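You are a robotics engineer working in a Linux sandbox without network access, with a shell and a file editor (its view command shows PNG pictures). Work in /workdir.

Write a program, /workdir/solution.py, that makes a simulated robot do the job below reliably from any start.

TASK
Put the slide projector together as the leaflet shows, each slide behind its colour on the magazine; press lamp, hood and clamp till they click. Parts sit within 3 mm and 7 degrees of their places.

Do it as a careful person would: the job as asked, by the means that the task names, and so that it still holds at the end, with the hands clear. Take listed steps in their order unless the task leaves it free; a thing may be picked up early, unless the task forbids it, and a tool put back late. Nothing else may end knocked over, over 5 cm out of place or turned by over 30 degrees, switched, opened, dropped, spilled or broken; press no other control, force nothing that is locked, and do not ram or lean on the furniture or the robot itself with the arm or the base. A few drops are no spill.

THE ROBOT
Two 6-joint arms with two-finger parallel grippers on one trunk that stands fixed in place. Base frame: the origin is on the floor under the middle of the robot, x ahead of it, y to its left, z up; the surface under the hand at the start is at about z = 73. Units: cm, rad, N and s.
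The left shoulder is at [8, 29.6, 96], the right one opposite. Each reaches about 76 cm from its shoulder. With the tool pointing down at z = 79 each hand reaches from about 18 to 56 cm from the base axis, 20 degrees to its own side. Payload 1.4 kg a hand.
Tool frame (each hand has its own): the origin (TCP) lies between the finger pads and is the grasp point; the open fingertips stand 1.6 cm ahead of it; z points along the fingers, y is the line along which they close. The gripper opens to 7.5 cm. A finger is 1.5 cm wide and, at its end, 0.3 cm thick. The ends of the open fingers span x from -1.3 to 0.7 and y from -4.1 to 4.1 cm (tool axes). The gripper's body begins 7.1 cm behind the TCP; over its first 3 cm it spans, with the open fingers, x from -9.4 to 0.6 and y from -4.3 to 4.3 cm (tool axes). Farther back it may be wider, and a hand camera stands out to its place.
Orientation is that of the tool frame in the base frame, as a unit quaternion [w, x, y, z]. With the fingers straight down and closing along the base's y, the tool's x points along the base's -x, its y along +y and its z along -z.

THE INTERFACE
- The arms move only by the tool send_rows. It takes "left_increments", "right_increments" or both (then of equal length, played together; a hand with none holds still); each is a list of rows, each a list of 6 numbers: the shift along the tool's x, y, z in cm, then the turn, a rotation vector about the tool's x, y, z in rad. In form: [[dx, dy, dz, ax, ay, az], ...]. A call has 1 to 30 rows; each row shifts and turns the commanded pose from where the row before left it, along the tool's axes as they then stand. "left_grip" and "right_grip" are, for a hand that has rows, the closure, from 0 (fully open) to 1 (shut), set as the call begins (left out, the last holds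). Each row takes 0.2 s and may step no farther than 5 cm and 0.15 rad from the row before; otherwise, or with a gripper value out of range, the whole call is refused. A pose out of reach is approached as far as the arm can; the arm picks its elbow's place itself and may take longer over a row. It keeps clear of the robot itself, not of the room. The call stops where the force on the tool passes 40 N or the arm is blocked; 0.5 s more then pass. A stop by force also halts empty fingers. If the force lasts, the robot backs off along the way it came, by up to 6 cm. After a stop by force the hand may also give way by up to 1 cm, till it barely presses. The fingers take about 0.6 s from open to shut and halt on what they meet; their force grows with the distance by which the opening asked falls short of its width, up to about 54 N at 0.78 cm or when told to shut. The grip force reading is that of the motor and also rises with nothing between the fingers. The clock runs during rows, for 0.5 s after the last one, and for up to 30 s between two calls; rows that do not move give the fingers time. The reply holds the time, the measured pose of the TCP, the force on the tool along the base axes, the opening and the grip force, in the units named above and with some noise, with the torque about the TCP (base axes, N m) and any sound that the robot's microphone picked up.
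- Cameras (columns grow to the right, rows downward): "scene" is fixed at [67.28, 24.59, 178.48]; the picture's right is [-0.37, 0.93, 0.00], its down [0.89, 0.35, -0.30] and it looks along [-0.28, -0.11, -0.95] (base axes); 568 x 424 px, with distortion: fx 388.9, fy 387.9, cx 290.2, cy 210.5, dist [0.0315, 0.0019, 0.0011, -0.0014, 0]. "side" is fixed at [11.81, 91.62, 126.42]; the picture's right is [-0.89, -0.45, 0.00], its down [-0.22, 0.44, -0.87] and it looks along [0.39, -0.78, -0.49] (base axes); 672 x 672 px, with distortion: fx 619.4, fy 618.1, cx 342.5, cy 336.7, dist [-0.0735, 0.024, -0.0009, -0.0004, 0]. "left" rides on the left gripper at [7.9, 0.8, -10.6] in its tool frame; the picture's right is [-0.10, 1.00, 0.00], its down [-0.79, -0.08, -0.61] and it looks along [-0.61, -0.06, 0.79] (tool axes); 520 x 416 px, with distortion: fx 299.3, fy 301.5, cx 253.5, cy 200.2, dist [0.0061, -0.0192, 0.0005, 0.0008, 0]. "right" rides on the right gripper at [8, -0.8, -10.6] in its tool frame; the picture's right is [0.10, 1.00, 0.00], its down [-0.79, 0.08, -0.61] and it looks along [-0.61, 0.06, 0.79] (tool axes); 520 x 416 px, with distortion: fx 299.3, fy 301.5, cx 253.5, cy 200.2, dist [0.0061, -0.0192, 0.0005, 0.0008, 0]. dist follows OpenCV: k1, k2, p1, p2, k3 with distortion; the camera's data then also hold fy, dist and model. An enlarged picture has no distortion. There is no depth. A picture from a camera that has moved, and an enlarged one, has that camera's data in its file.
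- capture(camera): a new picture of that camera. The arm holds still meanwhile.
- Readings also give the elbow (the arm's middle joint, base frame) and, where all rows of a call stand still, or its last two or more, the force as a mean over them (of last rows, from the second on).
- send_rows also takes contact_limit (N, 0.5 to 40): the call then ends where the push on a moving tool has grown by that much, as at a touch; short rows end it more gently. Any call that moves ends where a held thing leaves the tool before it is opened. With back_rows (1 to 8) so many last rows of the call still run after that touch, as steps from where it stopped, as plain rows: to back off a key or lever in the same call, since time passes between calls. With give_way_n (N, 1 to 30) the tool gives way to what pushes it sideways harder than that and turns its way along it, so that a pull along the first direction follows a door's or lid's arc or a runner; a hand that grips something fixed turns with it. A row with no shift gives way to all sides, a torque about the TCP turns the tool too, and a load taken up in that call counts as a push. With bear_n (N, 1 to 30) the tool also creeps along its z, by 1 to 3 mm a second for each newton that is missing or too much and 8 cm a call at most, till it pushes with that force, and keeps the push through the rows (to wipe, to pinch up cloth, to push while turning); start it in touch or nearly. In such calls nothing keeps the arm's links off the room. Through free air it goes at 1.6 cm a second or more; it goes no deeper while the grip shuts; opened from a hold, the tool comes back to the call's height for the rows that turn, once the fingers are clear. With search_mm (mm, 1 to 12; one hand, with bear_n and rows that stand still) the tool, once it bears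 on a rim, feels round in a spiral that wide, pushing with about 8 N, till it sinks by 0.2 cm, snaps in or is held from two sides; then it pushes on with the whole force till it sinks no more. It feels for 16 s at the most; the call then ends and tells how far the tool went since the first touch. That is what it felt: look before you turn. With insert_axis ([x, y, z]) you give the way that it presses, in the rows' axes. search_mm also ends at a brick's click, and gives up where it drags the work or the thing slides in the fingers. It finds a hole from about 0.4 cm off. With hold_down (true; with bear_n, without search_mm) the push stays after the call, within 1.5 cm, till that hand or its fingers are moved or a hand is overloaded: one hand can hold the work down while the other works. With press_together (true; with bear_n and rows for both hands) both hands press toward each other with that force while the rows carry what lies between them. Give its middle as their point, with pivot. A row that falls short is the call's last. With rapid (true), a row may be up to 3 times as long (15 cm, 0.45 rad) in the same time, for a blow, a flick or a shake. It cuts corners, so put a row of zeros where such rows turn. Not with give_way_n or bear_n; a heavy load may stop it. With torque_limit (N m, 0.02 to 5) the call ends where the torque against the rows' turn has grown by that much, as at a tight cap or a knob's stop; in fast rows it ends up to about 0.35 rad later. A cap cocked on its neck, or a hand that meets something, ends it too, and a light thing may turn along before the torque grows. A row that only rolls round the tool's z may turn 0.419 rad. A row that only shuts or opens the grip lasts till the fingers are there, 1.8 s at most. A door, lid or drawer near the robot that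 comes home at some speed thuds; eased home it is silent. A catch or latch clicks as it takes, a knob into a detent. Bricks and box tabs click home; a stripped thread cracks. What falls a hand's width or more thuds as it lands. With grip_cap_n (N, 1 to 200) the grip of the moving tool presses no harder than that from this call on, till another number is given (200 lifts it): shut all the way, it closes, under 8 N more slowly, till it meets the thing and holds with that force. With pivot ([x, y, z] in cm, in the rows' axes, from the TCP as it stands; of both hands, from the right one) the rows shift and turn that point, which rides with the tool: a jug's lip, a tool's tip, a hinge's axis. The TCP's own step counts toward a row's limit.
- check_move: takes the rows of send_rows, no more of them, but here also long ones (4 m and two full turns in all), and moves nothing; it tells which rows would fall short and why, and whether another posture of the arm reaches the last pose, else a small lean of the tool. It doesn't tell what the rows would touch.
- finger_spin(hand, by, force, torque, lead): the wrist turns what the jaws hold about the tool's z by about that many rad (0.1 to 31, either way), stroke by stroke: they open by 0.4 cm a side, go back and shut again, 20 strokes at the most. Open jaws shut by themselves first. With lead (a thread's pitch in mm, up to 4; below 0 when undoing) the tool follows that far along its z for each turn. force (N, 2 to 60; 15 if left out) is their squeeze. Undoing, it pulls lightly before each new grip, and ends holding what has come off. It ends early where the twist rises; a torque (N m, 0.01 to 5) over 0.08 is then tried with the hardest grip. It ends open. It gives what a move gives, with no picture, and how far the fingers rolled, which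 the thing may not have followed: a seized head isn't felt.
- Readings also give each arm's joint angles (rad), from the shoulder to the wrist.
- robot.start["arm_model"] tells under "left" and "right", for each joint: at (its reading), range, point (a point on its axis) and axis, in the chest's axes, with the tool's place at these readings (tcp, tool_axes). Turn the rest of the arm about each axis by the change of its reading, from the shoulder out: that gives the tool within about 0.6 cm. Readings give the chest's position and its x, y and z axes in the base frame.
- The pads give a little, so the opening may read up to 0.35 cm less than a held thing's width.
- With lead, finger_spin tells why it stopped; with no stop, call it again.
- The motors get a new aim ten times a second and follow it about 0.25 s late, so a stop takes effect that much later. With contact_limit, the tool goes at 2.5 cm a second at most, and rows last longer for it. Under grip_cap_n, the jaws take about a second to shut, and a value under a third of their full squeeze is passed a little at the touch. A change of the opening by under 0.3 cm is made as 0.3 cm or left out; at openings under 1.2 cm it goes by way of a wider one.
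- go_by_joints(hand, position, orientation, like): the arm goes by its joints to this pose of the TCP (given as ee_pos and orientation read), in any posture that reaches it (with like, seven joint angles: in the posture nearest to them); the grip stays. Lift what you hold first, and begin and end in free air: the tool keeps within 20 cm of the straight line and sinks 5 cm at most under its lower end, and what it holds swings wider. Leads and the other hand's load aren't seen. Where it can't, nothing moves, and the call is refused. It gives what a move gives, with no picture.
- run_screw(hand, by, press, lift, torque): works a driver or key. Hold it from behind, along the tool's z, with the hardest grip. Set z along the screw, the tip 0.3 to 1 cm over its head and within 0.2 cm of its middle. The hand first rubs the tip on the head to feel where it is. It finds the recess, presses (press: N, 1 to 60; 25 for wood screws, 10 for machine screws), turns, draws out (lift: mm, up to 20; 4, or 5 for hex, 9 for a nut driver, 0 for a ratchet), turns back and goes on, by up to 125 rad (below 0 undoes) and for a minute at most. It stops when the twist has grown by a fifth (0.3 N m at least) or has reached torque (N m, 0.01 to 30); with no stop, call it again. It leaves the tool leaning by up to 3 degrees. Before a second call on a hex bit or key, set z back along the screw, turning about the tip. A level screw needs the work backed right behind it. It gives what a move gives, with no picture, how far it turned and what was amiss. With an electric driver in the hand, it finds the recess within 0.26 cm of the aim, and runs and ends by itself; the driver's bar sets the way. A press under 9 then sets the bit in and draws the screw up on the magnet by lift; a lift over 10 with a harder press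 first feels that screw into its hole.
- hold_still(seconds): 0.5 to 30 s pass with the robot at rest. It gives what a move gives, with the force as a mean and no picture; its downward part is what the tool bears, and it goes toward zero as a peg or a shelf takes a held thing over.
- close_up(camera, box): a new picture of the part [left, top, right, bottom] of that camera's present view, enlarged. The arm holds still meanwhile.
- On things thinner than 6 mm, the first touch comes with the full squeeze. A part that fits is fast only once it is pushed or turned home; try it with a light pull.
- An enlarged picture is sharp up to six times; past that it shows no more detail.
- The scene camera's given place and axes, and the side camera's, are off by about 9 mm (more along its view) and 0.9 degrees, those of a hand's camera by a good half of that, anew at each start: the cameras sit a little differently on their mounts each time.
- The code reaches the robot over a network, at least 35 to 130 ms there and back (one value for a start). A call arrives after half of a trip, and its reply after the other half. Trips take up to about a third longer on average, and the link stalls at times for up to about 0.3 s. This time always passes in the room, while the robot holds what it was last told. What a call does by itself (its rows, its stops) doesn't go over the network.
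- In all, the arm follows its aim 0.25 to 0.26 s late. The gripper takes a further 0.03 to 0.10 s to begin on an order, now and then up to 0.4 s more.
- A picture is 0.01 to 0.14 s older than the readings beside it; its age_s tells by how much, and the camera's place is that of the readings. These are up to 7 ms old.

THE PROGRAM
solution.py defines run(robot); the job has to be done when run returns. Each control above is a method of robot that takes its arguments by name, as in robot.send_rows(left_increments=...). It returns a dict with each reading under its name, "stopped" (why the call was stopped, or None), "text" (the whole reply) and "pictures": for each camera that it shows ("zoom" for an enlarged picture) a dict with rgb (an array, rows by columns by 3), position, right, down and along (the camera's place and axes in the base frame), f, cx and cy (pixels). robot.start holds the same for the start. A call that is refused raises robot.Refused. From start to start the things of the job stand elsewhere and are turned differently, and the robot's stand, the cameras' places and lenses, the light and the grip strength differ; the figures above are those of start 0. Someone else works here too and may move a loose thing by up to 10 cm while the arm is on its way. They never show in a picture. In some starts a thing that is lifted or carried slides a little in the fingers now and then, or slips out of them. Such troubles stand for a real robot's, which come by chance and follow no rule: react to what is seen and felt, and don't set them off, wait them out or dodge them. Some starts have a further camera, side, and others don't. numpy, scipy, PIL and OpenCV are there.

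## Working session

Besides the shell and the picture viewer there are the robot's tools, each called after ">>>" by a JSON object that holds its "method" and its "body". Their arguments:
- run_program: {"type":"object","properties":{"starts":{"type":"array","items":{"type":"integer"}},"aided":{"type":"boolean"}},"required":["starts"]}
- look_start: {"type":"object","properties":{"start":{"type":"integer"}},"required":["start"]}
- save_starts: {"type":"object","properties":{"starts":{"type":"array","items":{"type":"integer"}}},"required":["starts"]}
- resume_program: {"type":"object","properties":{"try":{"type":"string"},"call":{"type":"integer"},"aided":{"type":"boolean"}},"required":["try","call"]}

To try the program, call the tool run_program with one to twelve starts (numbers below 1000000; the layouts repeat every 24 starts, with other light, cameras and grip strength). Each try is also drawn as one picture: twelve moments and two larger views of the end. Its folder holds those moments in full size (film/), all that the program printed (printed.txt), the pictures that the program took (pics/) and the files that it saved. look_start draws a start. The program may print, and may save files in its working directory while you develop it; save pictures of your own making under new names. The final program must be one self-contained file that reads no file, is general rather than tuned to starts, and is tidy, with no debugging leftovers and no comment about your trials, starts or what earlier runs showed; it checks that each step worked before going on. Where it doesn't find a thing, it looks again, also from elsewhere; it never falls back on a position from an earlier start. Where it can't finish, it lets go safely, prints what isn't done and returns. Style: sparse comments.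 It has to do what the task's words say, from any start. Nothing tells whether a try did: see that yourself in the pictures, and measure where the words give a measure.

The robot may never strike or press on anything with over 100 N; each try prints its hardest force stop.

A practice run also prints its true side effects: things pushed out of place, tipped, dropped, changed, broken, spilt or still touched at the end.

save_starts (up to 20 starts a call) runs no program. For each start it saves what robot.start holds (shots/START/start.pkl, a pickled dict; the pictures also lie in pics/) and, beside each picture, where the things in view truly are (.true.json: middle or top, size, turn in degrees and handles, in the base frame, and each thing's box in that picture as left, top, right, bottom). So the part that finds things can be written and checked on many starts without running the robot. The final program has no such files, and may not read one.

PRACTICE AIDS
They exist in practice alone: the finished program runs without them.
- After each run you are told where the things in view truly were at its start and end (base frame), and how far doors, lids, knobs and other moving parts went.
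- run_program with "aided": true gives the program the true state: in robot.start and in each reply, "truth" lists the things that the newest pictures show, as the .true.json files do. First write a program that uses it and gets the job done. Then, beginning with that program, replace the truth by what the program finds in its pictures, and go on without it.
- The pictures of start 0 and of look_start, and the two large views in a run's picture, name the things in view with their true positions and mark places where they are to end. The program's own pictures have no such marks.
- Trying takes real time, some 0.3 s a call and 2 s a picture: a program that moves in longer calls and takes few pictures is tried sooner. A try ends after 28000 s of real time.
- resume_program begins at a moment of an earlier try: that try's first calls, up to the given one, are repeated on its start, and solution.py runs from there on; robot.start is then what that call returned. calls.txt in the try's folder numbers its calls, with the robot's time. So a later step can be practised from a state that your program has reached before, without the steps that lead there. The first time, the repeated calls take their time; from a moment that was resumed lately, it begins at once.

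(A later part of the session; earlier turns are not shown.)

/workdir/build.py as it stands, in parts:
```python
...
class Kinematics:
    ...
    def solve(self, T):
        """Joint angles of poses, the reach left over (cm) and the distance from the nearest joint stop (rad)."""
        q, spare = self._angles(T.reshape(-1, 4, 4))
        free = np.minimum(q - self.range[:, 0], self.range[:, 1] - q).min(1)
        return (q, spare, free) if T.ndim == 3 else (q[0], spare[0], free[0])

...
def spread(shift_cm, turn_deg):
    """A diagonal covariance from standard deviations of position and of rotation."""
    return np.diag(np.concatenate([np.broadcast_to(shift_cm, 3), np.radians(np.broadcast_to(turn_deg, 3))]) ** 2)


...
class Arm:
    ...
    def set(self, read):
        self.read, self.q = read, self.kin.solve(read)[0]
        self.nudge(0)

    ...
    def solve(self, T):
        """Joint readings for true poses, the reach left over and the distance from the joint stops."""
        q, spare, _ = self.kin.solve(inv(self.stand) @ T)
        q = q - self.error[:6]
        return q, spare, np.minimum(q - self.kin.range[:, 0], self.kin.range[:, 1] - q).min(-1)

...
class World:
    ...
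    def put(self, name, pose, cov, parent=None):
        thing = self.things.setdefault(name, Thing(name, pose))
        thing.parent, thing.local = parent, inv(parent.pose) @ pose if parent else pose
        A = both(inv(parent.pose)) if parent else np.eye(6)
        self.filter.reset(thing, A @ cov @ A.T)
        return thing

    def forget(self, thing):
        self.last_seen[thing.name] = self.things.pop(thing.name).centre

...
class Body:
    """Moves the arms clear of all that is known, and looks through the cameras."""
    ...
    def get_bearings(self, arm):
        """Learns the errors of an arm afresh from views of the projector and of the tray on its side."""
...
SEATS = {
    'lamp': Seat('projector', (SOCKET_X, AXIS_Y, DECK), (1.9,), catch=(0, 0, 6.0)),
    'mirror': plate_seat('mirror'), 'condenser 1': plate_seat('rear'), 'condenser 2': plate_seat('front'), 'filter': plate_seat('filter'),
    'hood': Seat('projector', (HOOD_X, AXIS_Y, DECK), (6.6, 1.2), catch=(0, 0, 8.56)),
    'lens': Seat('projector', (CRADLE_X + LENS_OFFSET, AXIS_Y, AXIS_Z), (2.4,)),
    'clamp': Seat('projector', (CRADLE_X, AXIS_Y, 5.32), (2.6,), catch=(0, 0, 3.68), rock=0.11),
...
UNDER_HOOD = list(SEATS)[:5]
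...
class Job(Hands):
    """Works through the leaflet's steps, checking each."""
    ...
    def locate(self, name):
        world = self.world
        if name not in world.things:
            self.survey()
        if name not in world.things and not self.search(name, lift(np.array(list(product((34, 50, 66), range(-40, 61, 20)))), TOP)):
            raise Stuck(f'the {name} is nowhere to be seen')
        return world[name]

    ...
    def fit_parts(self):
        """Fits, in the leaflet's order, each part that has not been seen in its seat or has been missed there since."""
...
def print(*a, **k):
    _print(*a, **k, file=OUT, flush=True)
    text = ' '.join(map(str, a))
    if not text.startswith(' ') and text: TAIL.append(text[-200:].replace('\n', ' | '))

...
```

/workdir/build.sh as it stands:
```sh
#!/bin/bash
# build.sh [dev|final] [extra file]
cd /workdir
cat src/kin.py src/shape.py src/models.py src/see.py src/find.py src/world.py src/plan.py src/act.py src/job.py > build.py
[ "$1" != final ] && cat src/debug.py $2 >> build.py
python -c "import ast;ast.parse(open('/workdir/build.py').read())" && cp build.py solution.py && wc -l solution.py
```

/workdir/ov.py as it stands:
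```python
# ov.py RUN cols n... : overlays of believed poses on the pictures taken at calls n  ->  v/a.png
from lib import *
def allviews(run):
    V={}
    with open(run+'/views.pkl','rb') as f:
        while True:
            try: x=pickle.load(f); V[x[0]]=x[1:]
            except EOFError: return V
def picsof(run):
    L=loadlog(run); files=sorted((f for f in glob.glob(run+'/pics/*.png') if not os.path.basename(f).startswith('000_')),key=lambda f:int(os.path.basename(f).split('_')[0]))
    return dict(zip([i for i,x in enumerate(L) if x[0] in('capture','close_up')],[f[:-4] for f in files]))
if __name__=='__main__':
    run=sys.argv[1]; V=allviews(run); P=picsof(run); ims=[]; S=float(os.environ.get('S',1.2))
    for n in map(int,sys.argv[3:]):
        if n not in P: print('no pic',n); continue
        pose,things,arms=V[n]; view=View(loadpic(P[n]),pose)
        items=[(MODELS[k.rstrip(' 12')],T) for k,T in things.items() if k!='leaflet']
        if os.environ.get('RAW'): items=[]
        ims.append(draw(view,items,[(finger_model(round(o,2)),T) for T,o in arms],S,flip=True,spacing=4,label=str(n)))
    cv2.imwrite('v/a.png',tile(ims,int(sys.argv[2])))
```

```bash
cd /workdir && cat src/act.py
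```

```text
SIGHT = np.radians(29)
SAFE, CEILING = 1.4, TOP + 10.5
STICK = np.array([3.5, 6, -8, 4, 2.5, 2.5]) / 1000
PADS = (0, 0, 0.7)
STIFFNESS = np.array([80, 80, 80, 20, 10, 10]) * 100.0


class Trouble(Exception):
    """A step went otherwise than planned."""


class NoWay(Trouble):
    """An arm cannot get to a pose."""


class Misfit(Trouble):
    """A hand, or a part as it is held, does not get past something."""


class Shifted(Trouble):
    """A part has been seen elsewhere than the plan took it to be."""


class Missed(Trouble):
    """A view taken for another purpose does not show a thing where it should."""

    def __init__(self, thing):
        super().__init__(f'the {thing.name} is not where it was')
        self.thing = thing


class Lost(Missed):
    """A thing that was looked for is not there."""


class Stuck(Exception):
    """The job cannot go on."""


def between(A, B, share):
    return frame(A[:3, :3] @ rot(rotvec(A[:3, :3].T @ B[:3, :3]), share), A[:3, 3] + share * (B[:3, 3] - A[:3, 3]))


def apart(A, B):
    d = difference(A, B)
    return np.linalg.norm(d[:3]), np.linalg.norm(d[3:])


def paced(poses, speed):
    """Evenly spaced poses along a chain, closer at both ends."""
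    lengths = np.array([max(d, 28 * a) for d, a in map(apart, poses, poses[1:])]) + 1e-6
    marks, total = np.concatenate([[0], np.cumsum(lengths)]), lengths.sum()
    out, at = [], 0.0
    while at < total - 1e-9:
        at = min(at + min(speed, 0.8 + 0.5 * at, 0.5 + 0.4 * (total - at)), total)
        k = min(np.searchsorted(marks, at), len(lengths)) - 1
        out.append(between(poses[k], poses[k + 1], (at - marks[k]) / lengths[k]))
    return out


def shaken(arm, aims, sizes):
    """Aims with a slight wobble that keeps the joints from sticking."""
    phase = np.pi / 2 * (np.arange(len(aims))[:, None] + [0.5, 1.5, 1.5, 1.5, 0.5, 0.5])
    wobble = np.sign(np.sin(phase)) * STICK * np.reshape(sizes, (-1, 1))
    return [arm.kin.forward(q) for q in arm.kin.solve(np.array(aims))[0] + wobble]


def bent(arm, reading, force, point=PADS):
    """Where a force on a point of the tool takes the soft joints."""
    q = arm.kin.solve(reading)[0]
    axes, points, _ = arm.axes(q + arm.error[:6])
    levers = apply(arm.kin.forward(q + arm.error[:6]), point) - points
    return arm.kin.forward(q + np.cross(axes, levers) @ (force @ arm.stand[:3, :3]) / STIFFNESS)


def pushing(arm, T, force, point=PADS):
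    """The aim that makes a tool which is held at a pose push with a given force."""
    return bent(arm, arm.reading(T), force, point)


def aimed(arm, point, yaw, zenith, distance, pan):
    """A tool pose whose camera sees a point ahead of the fingers, off to one side if it is panned."""
    R = leaning(yaw + pan, zenith - SIGHT + abs(pan) / 4)
    return frame(R, point - R @ arm.mount[:3, 3] - distance * leaning(yaw, zenith)[:, 2])


def within_reach(arm, T):
    for _ in range(4):
        q, spare, _ = arm.solve(T)
        if spare < 0.5:
            T = raised(T, (0.55 - spare) * 1.2 * unit(arm.kin.base - apply(T, arm.kin.wrist)) * [1, 1, 0])
    return np.clip(arm.solve(T)[0], arm.kin.range[:, 0] + 0.03, arm.kin.range[:, 1] - 0.03)


def gap(A, B):
    return np.linalg.norm(A.reshape(-1, 1, 3) - B.reshape(-1, 3), axis=-1).min()


class Body:
    """Moves the arms clear of all that is known, and looks through the cameras."""

    def __init__(self, robot):
        self.robot, self.world = robot, World(robot.start)
        self.arms, self.clicks, self.barred = self.world.arms, 0, []

    def call(self, name, **arguments):
        try:
            reply = getattr(self.robot, name)(**arguments)
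        except self.robot.Refused as refusal:
            raise Trouble(f'a move was refused: {refusal}') from refusal
        for arm in self.arms:
            self.world.follow(arm, arm.take(reply))
        self.clicks += bool(re.search(r'heard:.*(snap|click)', reply['text']))
        return reply

    def send(self, arm, aims, opening=None, **options):
        """Commands poses, one a row, and keeps track of the last."""
        if opening is not None:
            options[arm.side + '_grip'] = float(np.clip(1 - opening / 7.5, 0, 1))
        for k in range(0, len(aims), 30):
            chain = [arm.aim, *aims[k:k + 30]]
            rows = [[*S[:3, 3].tolist(), *rotvec(S).tolist()] for S in (inv(A) @ B for A, B in zip(chain, chain[1:]))]
            reply = self.call('send_rows', **{arm.side + '_increments': rows}, **options)
            arm.aim, stopped, short = chain[-1], reply['stopped'], 'out of reach' in reply['text']
            if stopped or short:
                arm.aim, arm.rests = arm.read, 0
            if (load := self.load(arm)) and opening is None and arm.opening < 0.6 * arm.width:
                self.world.forget(load)
                raise Trouble(f'the {load.name} slipped out of the fingers')
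            if stopped:
                raise Trouble(f'the {arm.side} arm was stopped: {stopped}')
            if short:
                self.barred.append(aims[-1][:3, 3])
                raise NoWay(f'the {arm.side} arm fell short')

    def grip(self, arm, opening, **options):
        self.send(arm, [arm.aim] * 2, opening, **options)

    def move(self, arm, poses, speed=1.5, steady=False, lag=3.0, **options):
        """Moves through free air; a steady move ends in a dying wobble, and learns how far the tool rests off its aim, up to lag."""
        aims = paced([arm.aim, *map(arm.reading, poses)], speed)
        if steady:
            aims += shaken(arm, aims[-1:] * 13, [*np.linspace(1.9, 0.7, 12), 0])
        self.send(arm, aims, **options)
        off = np.inf if steady and np.linalg.norm(arm.force) > 8.5 else apart(arm.aim, arm.read)[0]
        if steady and off < lag:
            arm.rests = 1 + arm.rests * (off < 0.6)
            arm.aim = between(arm.aim, arm.read, max(1 / arm.rests, 0.3))
        elif off > 2.0:
            self.relax(arm)
            arm.aim, arm.rests = arm.read, 0
            raise Misfit(f'the {arm.side} arm was held up')

    def feel(self, arm, T):
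        """Moves slowly, wobbling, toward a pose that may lie beyond a touch."""
        aims = paced([arm.aim, arm.reading(T)], 0.18)
        self.send(arm, shaken(arm, aims + aims[-1:] * 4, [1.1] * len(aims) + [1.1, 1.1, 0.8, 0]))

    def bear(self, arm, T, force):
        """Pushes straight down, wobbling, so that a bevel can draw a part in."""
        aims = paced([arm.aim, pushing(arm, T, -force * EZ)], 0.3)
        self.send(arm, shaken(arm, aims + aims[-1:] * 8, [1.3] * (len(aims) + 6) + [0.8, 0]))

    def relax(self, arm):
        self.send(arm, paced([arm.aim, arm.read], 1.5))

    def load(self, arm):
        return next((t for t in self.world.things.values() if t.parent is arm), None)

    def outline(self, arm, opening):
        """Points on a hand and its load, with the room that each needs."""
        load, points, room = self.load(arm), hand_at(opening), np.minimum(ROOM, 0.7)
        skin = apply(load.local, load.model.skin(0.8)) if load else np.zeros((0, 3))
        return np.vstack([points, skin]), np.concatenate([room, np.zeros(len(skin))])

    def room(self, arm, poses, opening):
        return clearance(np.array(poses), *self.outline(arm, opening), self.world.scene([self.load(arm)]), NEAR)

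    def clear_above(self, arm, T, opening):
        """Poses from T up to where there is room enough to travel."""
        poses = [arm.true(within_reach(arm, raised(T, h * EZ))) if h else T for h in np.arange(0, 17, 1.5)]
        low = np.array([apply(P, self.outline(arm, opening)[0])[:, 2].min() for P in poses])
        return poses[:np.argmax(np.minimum(self.room(arm, poses, opening), SAFE + 0.2) + 0.1 * np.minimum(low, CEILING)) + 1]

    def route(self, arm, end, opening):
        """Joint angles along the lowest arch to a pose that leaves room all the way."""
        q0, q1 = arm.q, arm.solve(end)[0]
        count = int(max(np.abs(q1 - q0).max() / 0.08, apart(arm.pose, end)[0] / 2)) + 2
        line = [arm.true(q) for q in np.linspace(q0, q1, count)]
        low, high = sorted((line[0][2, 3], line[-1][2, 3]))
        ends, best = self.room(arm, [line[0], line[-1]], opening), None
        for level in (low, high, *(high + np.array([2, 4, 7, 10, 14, 20]))):
            heights = lambda T: np.arange(T[2, 3], level, 1.5)
            poses = [(line[0], z) for z in heights(line[0])] + [(T, max(T[2, 3], level)) for T in line] + [(line[-1], z) for z in heights(line[-1])[::-1]]
            way = [within_reach(arm, raised(T, (z - T[2, 3]) * EZ)) for T, z in poses]
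            room = self.room(arm, [arm.true(q) for q in way], opening)
            short = (np.minimum(SAFE, np.minimum(*[e + 0.3 * np.arange(len(way))[::s] for e, s in zip(ends - 0.25, (1, -1))])) - room).max()
            if best is None or short < best[0]:
                best = short, way
            if short <= 0:
                break
        if best[0] > SAFE - 0.3:
            raise NoWay(f'the {arm.side} arm has no free way')
        return best[1]

    def other(self, arm):
        return self.arms[arm is self.arms[0]]

    def travel(self, arm, end, opening=None, berth=16):
        """Goes to a pose over all that is in the way; the other arm is parked if it would come nearer than the berth."""
        width = arm.opening if opening is None else opening
        way, other = self.route(arm, end, max(width, arm.opening)), self.other(arm)
        if gap(np.array([arm.skeleton(q) for q in way[::2] + way[-1:]]), other.skeleton(other.q)) < berth:
            self.park(other)
        self.move(arm, [*map(arm.true, way[1:-1]), end], 2.5 if self.load(arm) else 3.9, opening=opening)

    def park(self, arm):
        side = np.sign(arm.kin.base[1])
        T = frame(leaning(0), [42, 33 * side, 90]) if self.load(arm) else frame(leaning(1.3 * side, 0.25), [14, 60 * side, 101])
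        if apart(arm.pose, T)[0] > 6:
            self.move(arm, [arm.true(q) for q in self.route(arm, T, arm.opening)[1:]], 3.9)

    def visit(self, arm, T, cost, berth=16):
        """Takes an empty hand to a vantage; tells whether it got there."""
        with suppress(NoWay):
            if np.isfinite(cost):
                self.travel(arm, T, 7.5, berth)
                return True
        return False

    def zoom(self, camera, corner, size):
        return self.robot.close_up(camera=camera, box=[int(v) for v in (*corner, *(corner + size))])['pictures']['zoom']

    def picture(self, arm, corner, size):
        picture = self.zoom(arm.side, corner, size)
        self.world.follow(arm, pose_of(picture) @ inv(arm.mount))
        return View(picture, arm.camera.pose)

    def look(self, arm, point, radius):
        """A picture by a hand's camera that takes in a ball about a point."""
        lens, Q = arm.lens, apply(inv(arm.camera.pose), point)
        half = lens['size'] / 2 * np.clip(2 * radius * lens['f'] / Q[2] / lens['size'][1], 0.2, 0.8)
        middle = np.clip(Q[:2] / Q[2] * lens['f'] + [lens['cx'], lens['cy']], half, lens['size'] * [1, 0.81] - half)
        return self.picture(arm, middle - half, 2 * half)

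    def sees(self, arm, point):
        Q = apply(inv(arm.camera.pose), point)
        return 8 < Q[2] < 70 and abs(Q[0]) < 0.65 * Q[2] and -0.45 < Q[1] / Q[2] < 0.35

    def vantage(self, arm, point, distances, zeniths, extra, pans=(0,)):
        """The handiest pose from which a hand's camera sees a point, and its cost."""
        yaws = heading(arm, point) + np.radians(np.arange(-90, 91, 15))
        ways = np.array(list(product(yaws, np.radians([*zeniths, 64, 73]), [*distances, 58], pans)))
        T = np.array([aimed(arm, point, *way) for way in ways])
        cost = ease(arm, T, 0) + (np.abs(ways[:, 1:]) > [1.1, 55, 0]) @ [1.5, 1.5, 0.3] + 0.01 * np.linalg.norm(T[:, :3, 3] - arm.pose[:3, 3], axis=1)
        cost += sum(2.0 * (np.linalg.norm(T[:, :3, 3] - P, axis=1) < 8) for P in self.barred)
        k = np.flatnonzero(np.isfinite(cost))
        if len(k):
            cost[k] += np.where(self.room(arm, T[k], 7.5) > SAFE, [extra(apply(P, arm.mount[:3, 3]), P) for P in T[k]], np.inf)
        return T[cost.argmin()], cost.min()

    def go_and_see(self, *wishes):
        """Sends the empty hand with the best vantage there; returns its arm if it arrives."""
        T, cost, arm = min(((*self.vantage(arm, *wishes), arm) for arm in self.arms if not self.load(arm)), key=lambda choice: choice[1])
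        return arm if self.visit(arm, T, cost) else None

    def overview(self):
        """The whole table in one sharp picture from the camera overhead."""
        for arm in self.arms:
            self.park(arm)
        wide = self.robot.capture(camera='scene')['pictures']['scene']
        view = View(wide, self.world.overhead.pose)
        table = np.array([[x, y, TOP + 1] for x in np.arange(24, 86, 2.0) for y in np.arange(-58, 72, 2.0)])
        uv = view.project(table)
        uv = uv[view.holds(uv, 0)]
        size = (view.size * view.f / np.median(view.depth(table)) / 9.5).astype(int)
        spaced = lambda values, k: np.clip(np.linspace(values.min(), values.max() - size[k], int(np.ptp(values) / (size[k] - 3)) + 1), 0, view.size[k] - size[k]).astype(int)
        corners = [(x, y) for y in spaced(uv[:, 1], 1) for x in spaced(uv[(uv[:, 1] >= y) & (uv[:, 1] <= y + size[1]), 0], 0)]
        return Survey(View(stitch(wide, [self.zoom('scene', corner, size) for corner in corners]), view.pose))

    def find_fingers(self, arm):
        """Learns how the camera sits on the hand from the open fingers."""
        world, view = self.world, self.picture(arm, arm.lens['size'] * [0.25, 0.31], 0.48 * arm.lens['size'])
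        result = fit(view, finger_model(round(arm.opening, 2)), arm.pose, 2 * world.filter.doubt(world.seen_from(arm.camera, arm)) + BLUR)
        if result.support > 0.45:
            world.absorb(view, arm.camera, arm, result)
        return result.support > 0.45

    def get_bearings(self, arm):
        """Learns the errors of an arm afresh from views of the projector and of the tray on its side."""
        world = self.world
        world.unlearn(arm)
        known = arm.opening > 7 and self.find_fingers(arm)
        trays = sorted((t for t in world.things.values() if 'tray' in t.name), key=lambda t: reach_to(arm, t.centre))
        for thing, swing in [(world['projector'], 0), (world['projector'], 60), *[(tray, -45) for tray in trays[:1]]]:
            wish = heading(arm, thing.centre) - np.sign(arm.kin.base[1]) * np.radians(swing)
            T, cost = self.vantage(arm, thing.centre, [33], (30, 40, 50), lambda eye, T: 2 * abs(wrap(np.arctan2(-T[1, 0], -T[0, 0]) - wish)))
            if self.visit(arm, T, cost):
                known = known or self.find_fingers(arm)
                if not swing:
                    self.inspect_from_above(thing)
                world.observe(self.look(arm, thing.centre, 16), arm.camera)

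    def inspect(self, arm, thing, point=None):
        view = self.look(arm, thing.centre if point is None else point, min(thing.model.radius, 11) + 3.5)
        return self.world.observe(view, arm.camera, thing)

    def inspect_from_above(self, thing):
        wide = View(self.robot.start['pictures']['scene'], self.world.overhead.pose)
        size = wide.size * 30 * wide.f / wide.depth(thing.centre) / wide.size[1]
        corner = np.clip(wide.project(thing.centre) - size / 2, 0, wide.size - size)
        return self.world.observe(View(self.zoom('scene', corner, size), wide.pose), self.world.overhead, thing)

    def hidden(self, eye, targets, scene):
        return (cast(eye, unit(targets - eye), scene)[0] < np.linalg.norm(targets - eye, axis=1) - 0.7).mean()

    def views_of(self, thing):
        """Fits of a thing: from where the hands are, from other sides, and from overhead."""
        eyes = []
        for arm in sorted(self.arms, key=lambda arm: np.linalg.norm(arm.pose[:3, 3] - thing.centre)):
            if self.sees(arm, thing.centre):
                eyes.append(arm.camera.pose[:3, 3])
                yield self.inspect(arm, thing)
        for _ in range(3):
            targets, scene = apply(thing.pose, thing.model.skin(2.0)), self.world.scene([thing])
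            cost = lambda eye, T: 3 * self.hidden(eye, targets, scene) + sum(max(unit(eye - thing.centre) @ unit(e - thing.centre), 0) ** 6 for e in eyes)
            if arm := self.go_and_see(thing.centre, (22, 32, 45), (20, 35, 50), cost):
                eyes.append(arm.camera.pose[:3, 3])
                yield self.inspect(arm, thing)
        yield self.inspect_from_above(thing)

    def search(self, name, spots=()):
        """Looks for a thing with the hands' cameras: where it was last seen, and then at some spots."""
        hint = self.world.last_seen.get(name, np.array([50, 0, TOP]))
        for point in [np.array([*hint[:2], TOP])] * 2 + sorted(spots, key=lambda P: np.linalg.norm(P - hint)):
            fresh = lambda eye, T: 2 * (gap(eye, np.array([arm.camera.pose[:3, 3] for arm in self.arms])) < 15)
            if arm := self.go_and_see(point, (30, 38), (10, 25, 40), fresh):
                view = self.look(arm, point, 16)
                self.world.observe(view, arm.camera)
                survey = Survey(view)
                for model, pose in self.world.scene(hands=True):
                    if not any(model is MODELS[tray] for tray in ('optics tray', 'slide tray')):
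                        survey.take(model, pose, 0 if model is MODELS['projector'] else -1)
                if self.world.discover(survey, arm.camera, name, 0.45):
                    return True
        return False
```

```bash
cd /workdir && cat d1.py; sed -n 1,200p src/debug.py | tail -45; grep -n "class Kin" -A62 src/kin.py
```

```text
DROP = ['hood', 'magazine']
_deliver = Job.deliver
def deliver(self, thing):
    if thing.name in DROP:
        DROP.remove(thing.name)
        arm, rng = thing.parent, np.random.default_rng(int(self.robot.start['pictures']['scene']['rgb'].sum()))
        goal = self.world['projector'].pose @ self.seats[thing.name].pose
        for k in range(400):
            P = arm.pose[:3, 3] + (goal[:3, 3] - thing.pose[:3, 3]) * [1, 1, 0] * rng.uniform(0, 0.4) + rng.uniform(-6, 6, 3) * [1, 1, 0.5]
            T = frame(rot(EZ, rng.uniform(-2, 2)) @ rot(thing.pose[:3, 0], rng.choice([-1, 1]) * (rng.uniform(1.2, 2.3) if thing.name == 'hood' else 2.3) * (1 - k / 800)) @ arm.pose[:3, :3], P)
            if np.isfinite(ease(arm, T[None], 0)[0]) and self.room(arm, [T], 7.5)[0] > 2:
                with suppress(NoWay):
                    self.travel(arm, T); break
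        print('drop', thing.name, thing.centre.round(), thing.pose[2, :3].round(1), LOG.n)
        self.grip(arm, 7.5); self.send(arm, shaken(arm, [arm.aim] * 8, [8] * 7 + [0])); self.world.forget(thing)
        raise Trouble('dropped')
    return _deliver(self, thing)
Job.deliver = deliver
def go(self):
    self.locate('projector')
    for arm in self.arms:
        self.get_bearings(arm)
    for name in list(DROP):
        self.seats = {name: SEATS[name]}
        try: self.fit_parts()
        except Stuck as e: print(e)
Job.assemble = go
TRIES = 12
    print(('' if before else ' ') + 'found', *news, 'missing', [n for n in (*SEATS, *LABELS, 'projector', 'slide tray', 'optics tray', 'leaflet') if n not in self.things])
World.take_stock = take_stock
def shown(plan):
    def wrapper(world, thing, *a):
        t = time.process_time(); m = plan(world, thing, *a)
        tilt = lambda st: np.degrees(np.arccos(-st.tool(m.a, m.g)[0][2, 2])) if hasattr(st, 'best') and np.isfinite(m.cost) else 0
        if isinstance(m, Stroke): print(f'  plan stroke {"LR"[m.a]} {m.way[-1]} F={m.force} tilt {tilt(m.first):.0f} cost={m.cost:.2f} {time.process_time() - t:.1f}s'); return m
        k = m.first.best[m.a, m.g] if hasattr(m.first, 'best') else 0
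        print(f"  {plan.__name__} {'LR'[m.a]} g={m.g} w={m.first.grasps.widths[m.g]:.2f} cost={m.cost:.2f} skew={np.degrees(m.first.skews[k]):.0f} tilts {tilt(m.first):.0f}>{tilt(m.second):.0f}", '' if not a or m.second is a[0] else f'via {m.second.poses[0][:3, 3]} up {m.second.poses[0][2, :3]}', f'{time.process_time() - t:.1f}s')
        return m
    return wrapper
plan_pick, plan_place, plan_haul = map(shown, (plan_pick, plan_place, plan_haul))
for _n in ('approach', 'close_on', 'open_and_leave', 'post_witness', 'set_in', 'search', 'finish'):
    traced(Job, _n, lambda self, *a, _n=_n, **k: f'  {_n} (call {LOG.n})')
traced(Job, 'shove', lambda self, t, m: f'shove {t.name} F={m.force} {t.centre.round(1)} to {m.second.centre.round(1)} by {np.degrees(difference(m.second.pose, t.pose)[5]):.0f}')
traced(Job, 'press', lambda self, *a: '  press', lambda self, out, t, c: f'  clicked {out}' if out else f'no click {t.name}')
traced(Job, 'in_seat', lambda self, *a: '', lambda self, out, t, p=0: f'  in_seat {out} {self.misfit(t)} {(inv(self.world[self.seats[t.name].holder].pose) @ t.pose)[:3, 3]}')
traced(Job, 'read_labels', lambda self, *a: '  labels', lambda self, out, *a: f'  labels {list(self.seats)[9:]}')
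def _new_part(self, name):
    before, self.part = getattr(self, 'part', None), name
    return f' == {name} (call {LOG.n}, t={LOG.last["clock"]})' * (before != name)
traced(Job, 'advance', _new_part)
traced(Job, 'post_witness', lambda *a: '', lambda self, out, *a: '  witness ok' if out else 'NO WITNESS')
_feel = Body.feel
def feel(self, arm, T):
    _feel(self, arm, T)
    if self.load(arm): print('    feel left', (arm.pose - T)[:3, 3])
Body.feel = feel
_bear = Body.bear
def bear(self, arm, T, force, *a):
    _bear(self, arm, T, force, *a)
    print('    bear', (arm.pose - T)[:3, 3], np.degrees(difference(arm.pose, T)[3:]).round(1))
Body.bear = bear

_run, REPLAY = run, False
def run(robot):
    global LOG
    LOG = Logged(robot)
    try:
        _run(LOG)
    except Exception:
        print(traceback.format_exc())
    print(f'cpu {time.process_time():.0f} calls {LOG.n}')
    OUT.close()
    _print(*TAIL[:-3][:8], *TAIL[-3:], sep='\n')
64:class Kinematics:
65-    """Closed-form model of one arm, with its sizes taken from the robot's own description."""
66-
67-    def __init__(self, model, chest):
68-        keep = [0, 1, 3, 4, 5, 6]
69-        self.at = np.array(model['at'])[keep]
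70-        self.range = np.array(model['range'])[keep]
71-        self.point = np.array(model['point'])[keep] + chest
72-        self.axis = unit(np.array(model['axis'])[keep])
73-        R = Rot.from_matrix(np.array(model['tool_axes']).T).as_matrix()
74-        self.tool = frame(R, np.array(model['tcp']) + chest)
75-        P, A = self.point, self.axis
76-        self.base = np.array([P[0, 0], P[0, 1], P[1, 2]])
77-        out = np.cross(A[1], EZ)
78-        self.azimuth = np.arctan2(out[1], out[0])
79-        self.spin = np.sign(A[0, 2])
80-        self.r0 = (P[1] - self.base) @ out
81-        upper, fore = P[2] - P[1], P[3] - P[2]
82-        self.l1, self.l2 = np.hypot(upper @ out, upper[2]), np.hypot(fore @ out, fore[2])
83-        link = np.cross(A[4], A[3])
84-        link *= np.sign(link @ R[:, 2])
85-        self.l3 = (P[4] - P[3]) @ link
86-        self.wrist = apply(inv(self.tool), P[3] + self.l3 * link)
87-        self.zero = np.zeros(6)
88-        self.sign = np.array([self.spin, 1, 1, 1, np.sign(A[4] @ np.cross(link, A[1])), np.sign(A[5] @ R[:, 2])])
89-        self.zero = self.at - self._angles(self.tool[None])[0][0]
90-
91-    def _angles(self, T):
92-        R, W = T[:, :3, :3], T[:, :3, 3] + T[:, :3, :3] @ self.wrist - self.base
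93-        az = np.arctan2(W[:, 1], W[:, 0])
94-        out = np.stack([np.cos(az), np.sin(az), 0 * az], 1)
95-        side = np.cross(EZ, out)
96-        z = R[:, :, 2]
97-        pitch = np.arctan2((z * out).sum(1), z[:, 2]) % (2 * np.pi)
98-        lean = np.arcsin(np.clip((z * side).sum(1), -1, 1))
99-        ahead = np.cos(pitch)[:, None] * out - np.sin(pitch)[:, None] * EZ
100-        roll = np.arctan2((np.cross(ahead, R[:, :, 0]) * z).sum(1), (ahead * R[:, :, 0]).sum(1))
101-        r = np.hypot(W[:, 0], W[:, 1]) - self.r0 - self.l3 * np.sin(pitch)
102-        h = W[:, 2] - self.l3 * np.cos(pitch)
103-        d = np.hypot(r, h)
104-        bend = np.arccos(np.clip((d * d - self.l1 ** 2 - self.l2 ** 2) / (2 * self.l1 * self.l2), -1, 1))
105-        first = np.arctan2(r, h) - np.arctan2(self.l2 * np.sin(bend), self.l1 + self.l2 * np.cos(bend))
106-        q = np.stack([az, first, bend, pitch - first - bend, lean, roll], 1) * self.sign + self.zero
107-        return q, self.l1 + self.l2 - d
108-
109-    def solve(self, T):
110-        """Joint angles of poses, the reach left over (cm) and the distance from the nearest joint stop (rad)."""
111-        q, spare = self._angles(T.reshape(-1, 4, 4))
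112-        free = np.minimum(q - self.range[:, 0], self.range[:, 1] - q).min(1)
113-        return (q, spare, free) if T.ndim == 3 else (q[0], spare[0], free[0])
114-
115-    def chain(self, q):
116-        T, out = np.eye(4), []
117-        for a, p, d in zip(self.axis, self.point, np.asarray(q) - self.at):
118-            R = rot(a, d)
119-            T = T @ frame(R, p - R @ p)
120-            out.append(T)
121-        return out
122-
123-    def forward(self, q):
124-        return self.chain(q)[-1] @ self.tool
```

```bash
cd /workdir && cat > d4.py <<'E'

def go(self):
    self.done = set(UNDER_HOOD)
    self.locate('projector')
    w = self.world
    for name in UNDER_HOOD:
        if name in w.things: w.forget(w[name])
        w.put(name, w['projector'].pose @ SEATS[name].pose, spread(0.05, 1), w['projector'])
    for arm in self.arms:
        self.get_bearings(arm)
    self.seats = {n: SEATS[n] for n in [*UNDER_HOOD, 'hood']}
    self.fit_parts()
Job.assemble = go
TRIES = 6
_move = Body.move
def move(self, arm, poses, *a, **k):
    _move(self, arm, poses, *a, **k)
    if k.get('steady'): print('    steady off', (arm.pose - poses[-1])[:3, 3].round(2), 'spare,free', np.round(arm.solve(poses[-1])[1:], 2), 'dq', np.degrees(arm.q - arm.solve(poses[-1])[0]).round(2))
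Body.move = move
E
./build.sh dev d4.py
```

```text
2840 solution.py
```

>>> {"method": "resume_program", "body": {"try": "056_start237", "call": 277}}

```text
start 237: the program ran to its end; ended at 572 s after 0 calls; force stops 0; side effects: none; picture: runs/058_start237/film.png
truly, at the start (base frame, cm): slide projector middle [51.2, 1.1, 77.8], turned -97.0 degrees; lamp mirror middle [39.9, 38.4, 76.3], turned -94.0 degrees; condenser middle [46.2, 37.9, 76.3], turned -6.0 degrees; heat filter middle [38.8, 23.4, 76.3], turned -94.0 degrees; condenser middle [46.6, 27.6, 76.3], turned 137.0 degrees; projection lens middle [58.0, -23.7, 76.3], turned -90.0 degrees; slide magazine middle [48.1, -27.9, 75.1], turned -90.0 degrees; green slide middle [38.1, -27.7, 76.3], turned -90.0 degrees; red slide middle [38.1, -18.7, 76.3], turned -90.0 degrees; white slide middle [38.1, -36.7, 76.3], turned -90.0 degrees; blue slide middle [38.1, -30.7, 76.3], turned -90.0 degrees; yellow slide middle [38.1, -24.7, 76.3], turned -90.0 degrees; purple slide middle [38.1, -33.7, 76.3], turned -90.0 degrees; orange slide middle [38.1, -21.7, 76.3], turned -90.0 degrees; projector lamp middle [54.3, 23.9, 74.9], turned 124.0 degrees; lamp hood middle [62.0, 28.5, 78.1], turned -103.0 degrees
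truly, at the end (base frame, cm): slide projector middle [45.4, 3.0, 77.8], turned -81.0 degrees; lamp mirror middle [47.6, 14.5, 79.3], turned -81.0 degrees; condenser middle [49.3, 4.2, 79.3], turned -81.0 degrees; heat filter middle [49.0, 6.4, 79.3], turned -81.0 degrees; condenser middle [48.6, 8.5, 79.3], turned 99.0 degrees; projection lens middle [58.0, -23.7, 76.3], turned -90.0 degrees; slide magazine middle [48.1, -27.9, 75.1], turned -90.0 degrees; green slide middle [38.1, -27.7, 76.3], turned -90.0 degrees; red slide middle [38.1, -18.7, 76.3], turned -90.0 degrees; white slide middle [38.1, -36.7, 76.3], turned -90.0 degrees; blue slide middle [38.1, -30.7, 76.3], turned -90.0 degrees; yellow slide middle [38.1, -24.7, 76.3], turned -90.0 degrees; purple slide middle [38.1, -33.7, 76.3], turned -90.0 degrees; orange slide middle [38.1, -21.7, 76.3], turned -90.0 degrees; projector lamp middle [48.1, 11.6, 79.0], turned 75.0 degrees; lamp hood middle [59.5, 15.0, 77.8], turned -86.0 degrees
r side in ('left', 'right')] |                  ~~~^^^^^^^^^^^^^ |   File "solution.py", line 933, in __init__ |     picture = start['pictures'][side] |               ~~~~~~~~~~~~~~~~~^^^^^^ | KeyError: 'left' | 
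cpu 1 calls 0
```

```bash
cd /workdir && cat >> d4.py <<'E'
_run2 = run
def run(robot):
    robot.start['pictures'] = {c: robot.capture(camera=c)['pictures'][c] for c in ('left', 'right', 'scene')}
    _run2(robot)
E
./build.sh dev d4.py
```

```text
2844 solution.py
```

>>> {"method": "resume_program", "body": {"try": "056_start237", "call": 277}}

```text
start 237: the program ran to its end; ended at 892 s after 133 calls; force stops 0; side effects: none; picture: runs/059_start237/film.png
truly, at the start (base frame, cm): slide projector middle [51.2, 1.1, 77.8], turned -97.0 degrees; lamp mirror middle [39.9, 38.4, 76.3], turned -94.0 degrees; condenser middle [46.2, 37.9, 76.3], turned -6.0 degrees; heat filter middle [38.8, 23.4, 76.3], turned -94.0 degrees; condenser middle [46.6, 27.6, 76.3], turned 137.0 degrees; projection lens middle [58.0, -23.7, 76.3], turned -90.0 degrees; slide magazine middle [48.1, -27.9, 75.1], turned -90.0 degrees; green slide middle [38.1, -27.7, 76.3], turned -90.0 degrees; red slide middle [38.1, -18.7, 76.3], turned -90.0 degrees; white slide middle [38.1, -36.7, 76.3], turned -90.0 degrees; blue slide middle [38.1, -30.7, 76.3], turned -90.0 degrees; yellow slide middle [38.1, -24.7, 76.3], turned -90.0 degrees; purple slide middle [38.1, -33.7, 76.3], turned -90.0 degrees; orange slide middle [38.1, -21.7, 76.3], turned -90.0 degrees; projector lamp middle [54.3, 23.9, 74.9], turned 124.0 degrees; lamp hood middle [62.0, 28.5, 78.1], turned -103.0 degrees
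truly, at the end (base frame, cm): slide projector middle [45.4, 3.0, 77.8], turned -81.0 degrees; lamp mirror middle [47.6, 14.5, 79.3], turned -81.0 degrees; condenser middle [49.3, 4.2, 79.3], turned -81.0 degrees; heat filter middle [49.0, 6.4, 79.3], turned -81.0 degrees; condenser middle [48.6, 8.5, 79.3], turned 99.0 degrees; projection lens middle [58.0, -23.7, 76.3], turned -90.0 degrees; slide magazine middle [48.1, -27.9, 75.1], turned -90.0 degrees; green slide middle [38.1, -27.7, 76.3], turned -90.0 degrees; red slide middle [38.1, -18.7, 76.3], turned -90.0 degrees; white slide middle [38.1, -36.7, 76.3], turned -90.0 degrees; blue slide middle [38.1, -30.7, 76.3], turned -90.0 degrees; yellow slide middle [38.1, -24.7, 76.3], turned -90.0 degrees; purple slide middle [38.1, -33.7, 76.3], turned -90.0 degrees; orange slide middle [38.1, -21.7, 76.3], turned -90.0 degrees; projector lamp middle [48.1, 11.6, 79.0], turned 75.0 degrees; lamp hood middle [48.4, 9.3, 80.3], turned -81.0 degrees
the hood is not where it was
found hood[59.7 14.8 78.1] missing []
the hood has moved
the hood has moved
Not done: lens, clamp, magazine, red, orange, yellow, green, blue, purple, white
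cpu 48 calls 130
```

```bash
cd /workdir; awk '/== hood/{f=1} f' runs/059_start237/trace.txt | head -75 | sed 's/  */ /g' | cut -c1-170
```

```text
 == hood (call 23, t=611.7)
 in_seat False [12.41 2.42 6.85] [-9.99 15.84 0.6 ]
 plan_pick L g=203 w=2.90 cost=3.27 skew=0 tilts 63>67 0.2s
 approach (call 23)
 plan_pick L g=203 w=2.90 cost=3.27 skew=0 tilts 63>67 0.0s
 #24 t=617.5 l n=23 [58.79, 16.32, 87.69] F[-1.9, 0.8, -1.2] op=3.95/0.0 
 #25 t=622.3 l n=18 [53.15, 14.73, 84.31] F[-2.5, 1.1, -0.9] op=7.46/0.0 
 @26 l optics tr 0.56/311/c1 d=0.37,0.4; projector 0.61/281/c1 d=0.05,0.2; *hood 0.80/602/c1 d=0.07,0.1
 plan_pick L g=203 w=2.90 cost=2.89 skew=0 tilts 63>67 0.0s
 close_on (call 26)
 #27 t=627.0 l n=18 [58.75, 16.14, 87.84] F[0.0, 0.7, 0.8] op=3.95/0.1 
 #28 t=631.0 l n=17 [59.19, 15.14, 84.09] F[0.5, -0.1, 0.0] op=3.95/0.2 
 steady off [-0.45 -0.22 -0.22] spare,free [0.89 0.39] dq [ 0.3 -2.57 4.16 -2.54 0.21 0.58]
 @29 l projector!! 0.23/105/c3 d=0.00,0.0; *hood 0.67/171/c5 d=1.64,1.5
the hood is not where it was
 #30 t=632.2 l n=1 [58.88, 15.15, 83.77] F[3.1, 0.5, -0.7] op=3.95/0.1 
 #31 t=634.2 l n=7 [58.3, 17.48, 88.38] F[-1.0, -0.6, 0.4] op=3.95/0.1 
 #32 t=639.8 l n=25 [15.06, 58.3, 100.79] F[0.0, -0.5, 0.1] op=3.95/0.1 
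 #33 t=644.2 r n=19 [12.74, -61.3, 102.06] F[0.5, -0.3, -0.3] op=7.49/0.0 
 stock @40
 *slide tra 0.74/534/c0 d=0.02,0.0
 *optics tr 0.72/438/c1 d=0.03,0.1
 *projector 0.56/900/c0 d=0.01,0.0
found hood[59.7 14.8 78.1] missing []
 in_seat False [12.33 2.19 6.52] [-9.85 15.71 0.82]
 plan_pick L g=491 w=2.90 cost=3.32 skew=12 tilts 48>52 1.7s
 approach (call 40)
 plan_pick L g=491 w=2.90 cost=3.32 skew=12 tilts 48>52 1.7s
 #41 t=660.0 l n=24 [58.45, 18.44, 87.39] F[-4.5, -0.3, -0.2] op=5.14/0.0 
 #42 t=663.1 l n=12 [53.92, 17.48, 85.11] F[0.2, -0.3, 0.0] op=7.46/0.0 
 @43 l projector 0.55/362/c1 d=0.10,0.2; optics tr 0.65/185/c1 d=0.13,0.1; *hood 0.80/650/c2 d=0.31,1.2
 plan_pick L g=203 w=2.90 cost=4.97 skew=0 tilts 63>67 1.1s
 close_on (call 43)
 #44 t=668.2 l n=14 [58.9, 16.11, 88.09] F[1.9, -0.1, 0.3] op=3.95/0.1 
 #45 t=672.1 l n=17 [59.63, 15.15, 84.81] F[3.5, 0.4, 0.7] op=3.95/0.1 
 steady off [-0.08 -0.17 0.35] spare,free [0.77 0.39] dq [ 0.11 -1.76 0.8 -0.47 -0.38 -0.29]
 @46 l projector!! 0.24/115/c6 d=0.00,0.0; *hood 0.56/165/c6 d=1.84,7.5
the hood has moved
 #47 t=673.5 l n=1 [59.48, 15.18, 84.74] F[1.1, 1.1, 1.1] op=3.95/0.1 
 #48 t=675.5 l n=7 [58.15, 17.45, 88.59] F[4.1, 0.1, 0.0] op=3.95/0.1 
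 in_seat False [10.8 1.83 13.05] [-9.03 14.53 1.19]
 plan_pick R g=658 w=2.90 cost=2.53 skew=0 tilts 65>60 0.1s
 approach (call 48)
 plan_pick R g=658 w=2.90 cost=2.53 skew=0 tilts 65>60 0.1s
 #49 t=681.5 l n=25 [15.23, 58.43, 100.85] F[-0.4, -2.3, -2.2] op=3.95/0.1 
 #50 t=688.1 r n=30 [58.87, 6.37, 90.84] F[-4.0, -1.4, 0.0] op=3.99/0.1 
 #51 t=689.1 r n=2 [58.35, 7.51, 90.79] F[-0.3, -1.3, 0.6] op=3.99/0.1 
 #52 t=695.9 r n=30 [14.12, -61.62, 102.01] F[-0.9, -0.5, -0.6] op=3.99/0.0 
 #53 t=696.9 r n=2 [12.76, -61.21, 102.06] F[0.6, -0.6, 0.2] op=3.99/0.0 
 #54 t=701.4 l n=20 [48.03, 23.41, 91.67] F[-3.0, 0.9, -1.6] op=7.46/0.1 
 @55 l projector 0.56/415/c0 d=0.10,0.1; optics tr 0.51/209/c0 d=0.04,0.1; *hood!! 0.80/670/c30 d=0.00,0.0
 #56 t=705.1 l n=12 [52.44, 12.34, 85.1] F[-2.6, 0.7, -0.8] op=7.46/0.0 
 @57 l optics tr 0.48/271/c0 d=0.04,0.1; projector 0.48/272/c1 d=0.17,0.1; *hood 0.81/544/c7 d=1.93,7.4
 plan_pick L g=491 w=2.90 cost=3.30 skew=12 tilts 48>52 1.7s
 #58 t=711.3 l n=17 [58.56, 18.12, 87.1] F[-1.5, 0.9, 0.2] op=5.18/0.0 
 #59 t=714.4 l n=12 [54.03, 17.7, 84.89] F[0.3, 0.5, 0.9] op=7.49/0.0 
 @60 l projector 0.54/370/c1 d=0.09,0.1; optics tr 0.65/189/c1 d=0.11,0.1; *hood 0.80/646/c2 d=0.16,0.3
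 plan_pick L g=203 w=2.90 cost=6.53 skew=0 tilts 63>67 1.2s
 close_on (call 60)
 #61 t=719.5 l n=14 [58.83, 16.16, 88.01] F[-0.8, 0.5, -0.2] op=3.99/0.0 
 #62 t=723.4 l n=17 [59.68, 15.09, 84.8] F[-3.1, 0.0, 1.4] op=3.67/0.0 
 steady off [-0.13 -0.17 0.27] spare,free [0.68 0.39] dq [ 0.11 -1.9 0.24 0.17 -0.44 -0.17]
 @63 l projector!! 0.23/112/c7 d=0.00,0.0; *hood 0.68/149/c9 d=2.30,4.2
the hood has moved
 #64 t=724.8 l n=1 [59.68, 15.14, 84.82] F[0.1, 0.7, 0.4] op=3.67/0.0 
 #65 t=726.8 l n=7 [58.32, 17.54, 88.75] F[1.2, 0.3, -0.4] op=3.67/0.1 
 in_seat False [10.63 1.86 9.3 ] [-8.52 14.46 1.15]
 plan_pick R g=231 w=2.90 cost=2.89 skew=0 tilts 64>60 0.0s
 approach (call 65)
 plan_pick R g=231 w=2.90 cost=2.89 skew=0 tilts 64>60 0.1s
 #66 t=732.6 l n=25 [15.37, 58.34, 100.97] F[0.3, -0.3, -1.1] op=3.67/0.1 
 #67 t=739.2 r n=30 [59.55, 6.04, 90.74] F[-3.8, -2.0, 0.5] op=3.99/0.1 
 #68 t=740.2 r n=2 [58.9, 7.31, 90.49] F[-0.3, 0.1, -0.5] op=3.99/0.3 
 #69 t=743.5 r n=13 [40.52, 0.07, 101.09] F[2.0, 2.0, 0.9] op=7.49/0.0 
 @70 r projector 0.51/502/c3 d=0.60,0.6; optics tr? 0.40/209/c1 d=0.00,0.0; *hood 0.81/643/c6 d=2.11,3.4
```

```bash
cd /workdir && cat zoomov.py; export OMP_NUM_THREADS=1 OPENBLAS_NUM_THREADS=1; W=600 R=2.5 python zoomov.py runs/059_start237 hood 2 26 29 46 63
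```

```text
# zoomov.py RUN thing cols n... : enlarged crops around a thing with its believed outline
from ov import *
run,name=sys.argv[1:3]; V=allviews(run); P=picsof(run); ims=[]; W=int(os.environ.get('W',420))
for n in map(int,sys.argv[4:]):
    pose,things,arms=V[n]; p=loadpic(P[n]); view=View(p,pose); M=MODELS[name.rstrip(' 12')]
    c=apply(things[name],M.centre); r=float(os.environ.get('R',1.15))*M.radius*view.f/view.depth(c); uv=view.project(c); k=W/2/r
    rgb=cv2.warpAffine(p['rgb'],np.array([[k,0,W/2-k*uv[0]],[0,k,W/2-k*uv[1]]]),(W,W),flags=cv2.INTER_CUBIC)
    v=View(dict(rgb=rgb,f=view.f*k,cx=W/2+k*(view.c[0]-uv[0]),cy=W/2+k*(view.c[1]-uv[1])),pose)
    items=[(M,things[name])]+[(MODELS[q.rstrip(' 12')],T) for q,T in things.items() if q not in('leaflet',name)]
    ims.append(draw(v,[] if os.environ.get('RAW') else items+[(finger_model(round(o,2)),T) for T,o in arms],[],1,flip=True,spacing=5,label=str(n)))
cv2.imwrite('v/a.png',tile(ims,int(sys.argv[3])))
```

View /workdir/v/a.png

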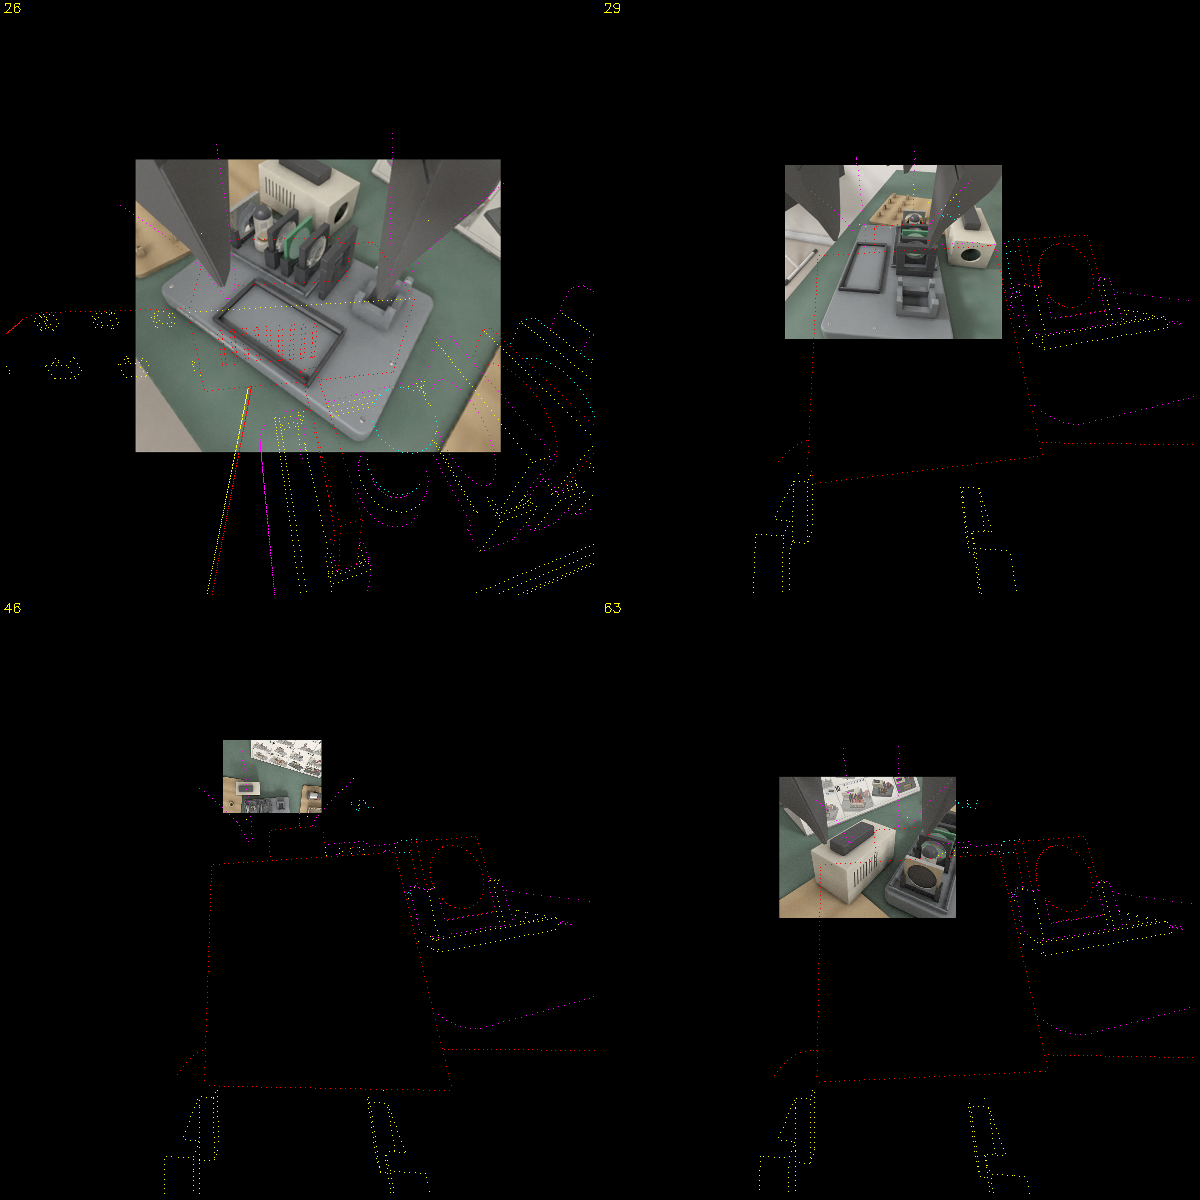

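```bash
cd /workdir && grep -n "def picsof" -A10 *.py | head -14; ls runs/059_start237/pics | grep png | head -12
```

```text
ov.py:9:def picsof(run):
ov.py-10-    L=loadlog(run); files=sorted((f for f in glob.glob(run+'/pics/*.png') if not os.path.basename(f).startswith('000_')),key=lambda f:int(os.path.basename(f).split('_')[0]))
ov.py-11-    return dict(zip([i for i,x in enumerate(L) if x[0] in('capture','close_up')],[f[:-4] for f in files]))
ov.py-12-if __name__=='__main__':
ov.py-13-    run=sys.argv[1]; V=allviews(run); P=picsof(run); ims=[]; S=float(os.environ.get('S',1.2))
ov.py-14-    for n in map(int,sys.argv[3:]):
ov.py-15-        if n not in P: print('no pic',n); continue
ov.py-16-        pose,things,arms=V[n]; view=View(loadpic(P[n]),pose)
ov.py-17-        items=[(MODELS[k.rstrip(' 12')],T) for k,T in things.items() if k!='leaflet']
ov.py-18-        if os.environ.get('RAW'): items=[]
ov.py-19-        ims.append(draw(view,items,[(finger_model(round(o,2)),T) for T,o in arms],S,flip=True,spacing=4,label=str(n)))
322_left.png
323_right.png
324_scene.png
325_scene.png
326_zoom.png
327_zoom.png
328_zoom.png
329_zoom.png
330_zoom.png
331_zoom.png
333_zoom.png
334_zoom.png
```

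```bash
cd /workdir && mkdir -p runs/059_start237/x && mv runs/059_start237/pics/32[234]_* runs/059_start237/x/; export OMP_NUM_THREADS=1 OPENBLAS_NUM_THREADS=1; S=1.1 python ov.py runs/059_start237 2 26 29 46 63
```

```text
(no output)
```

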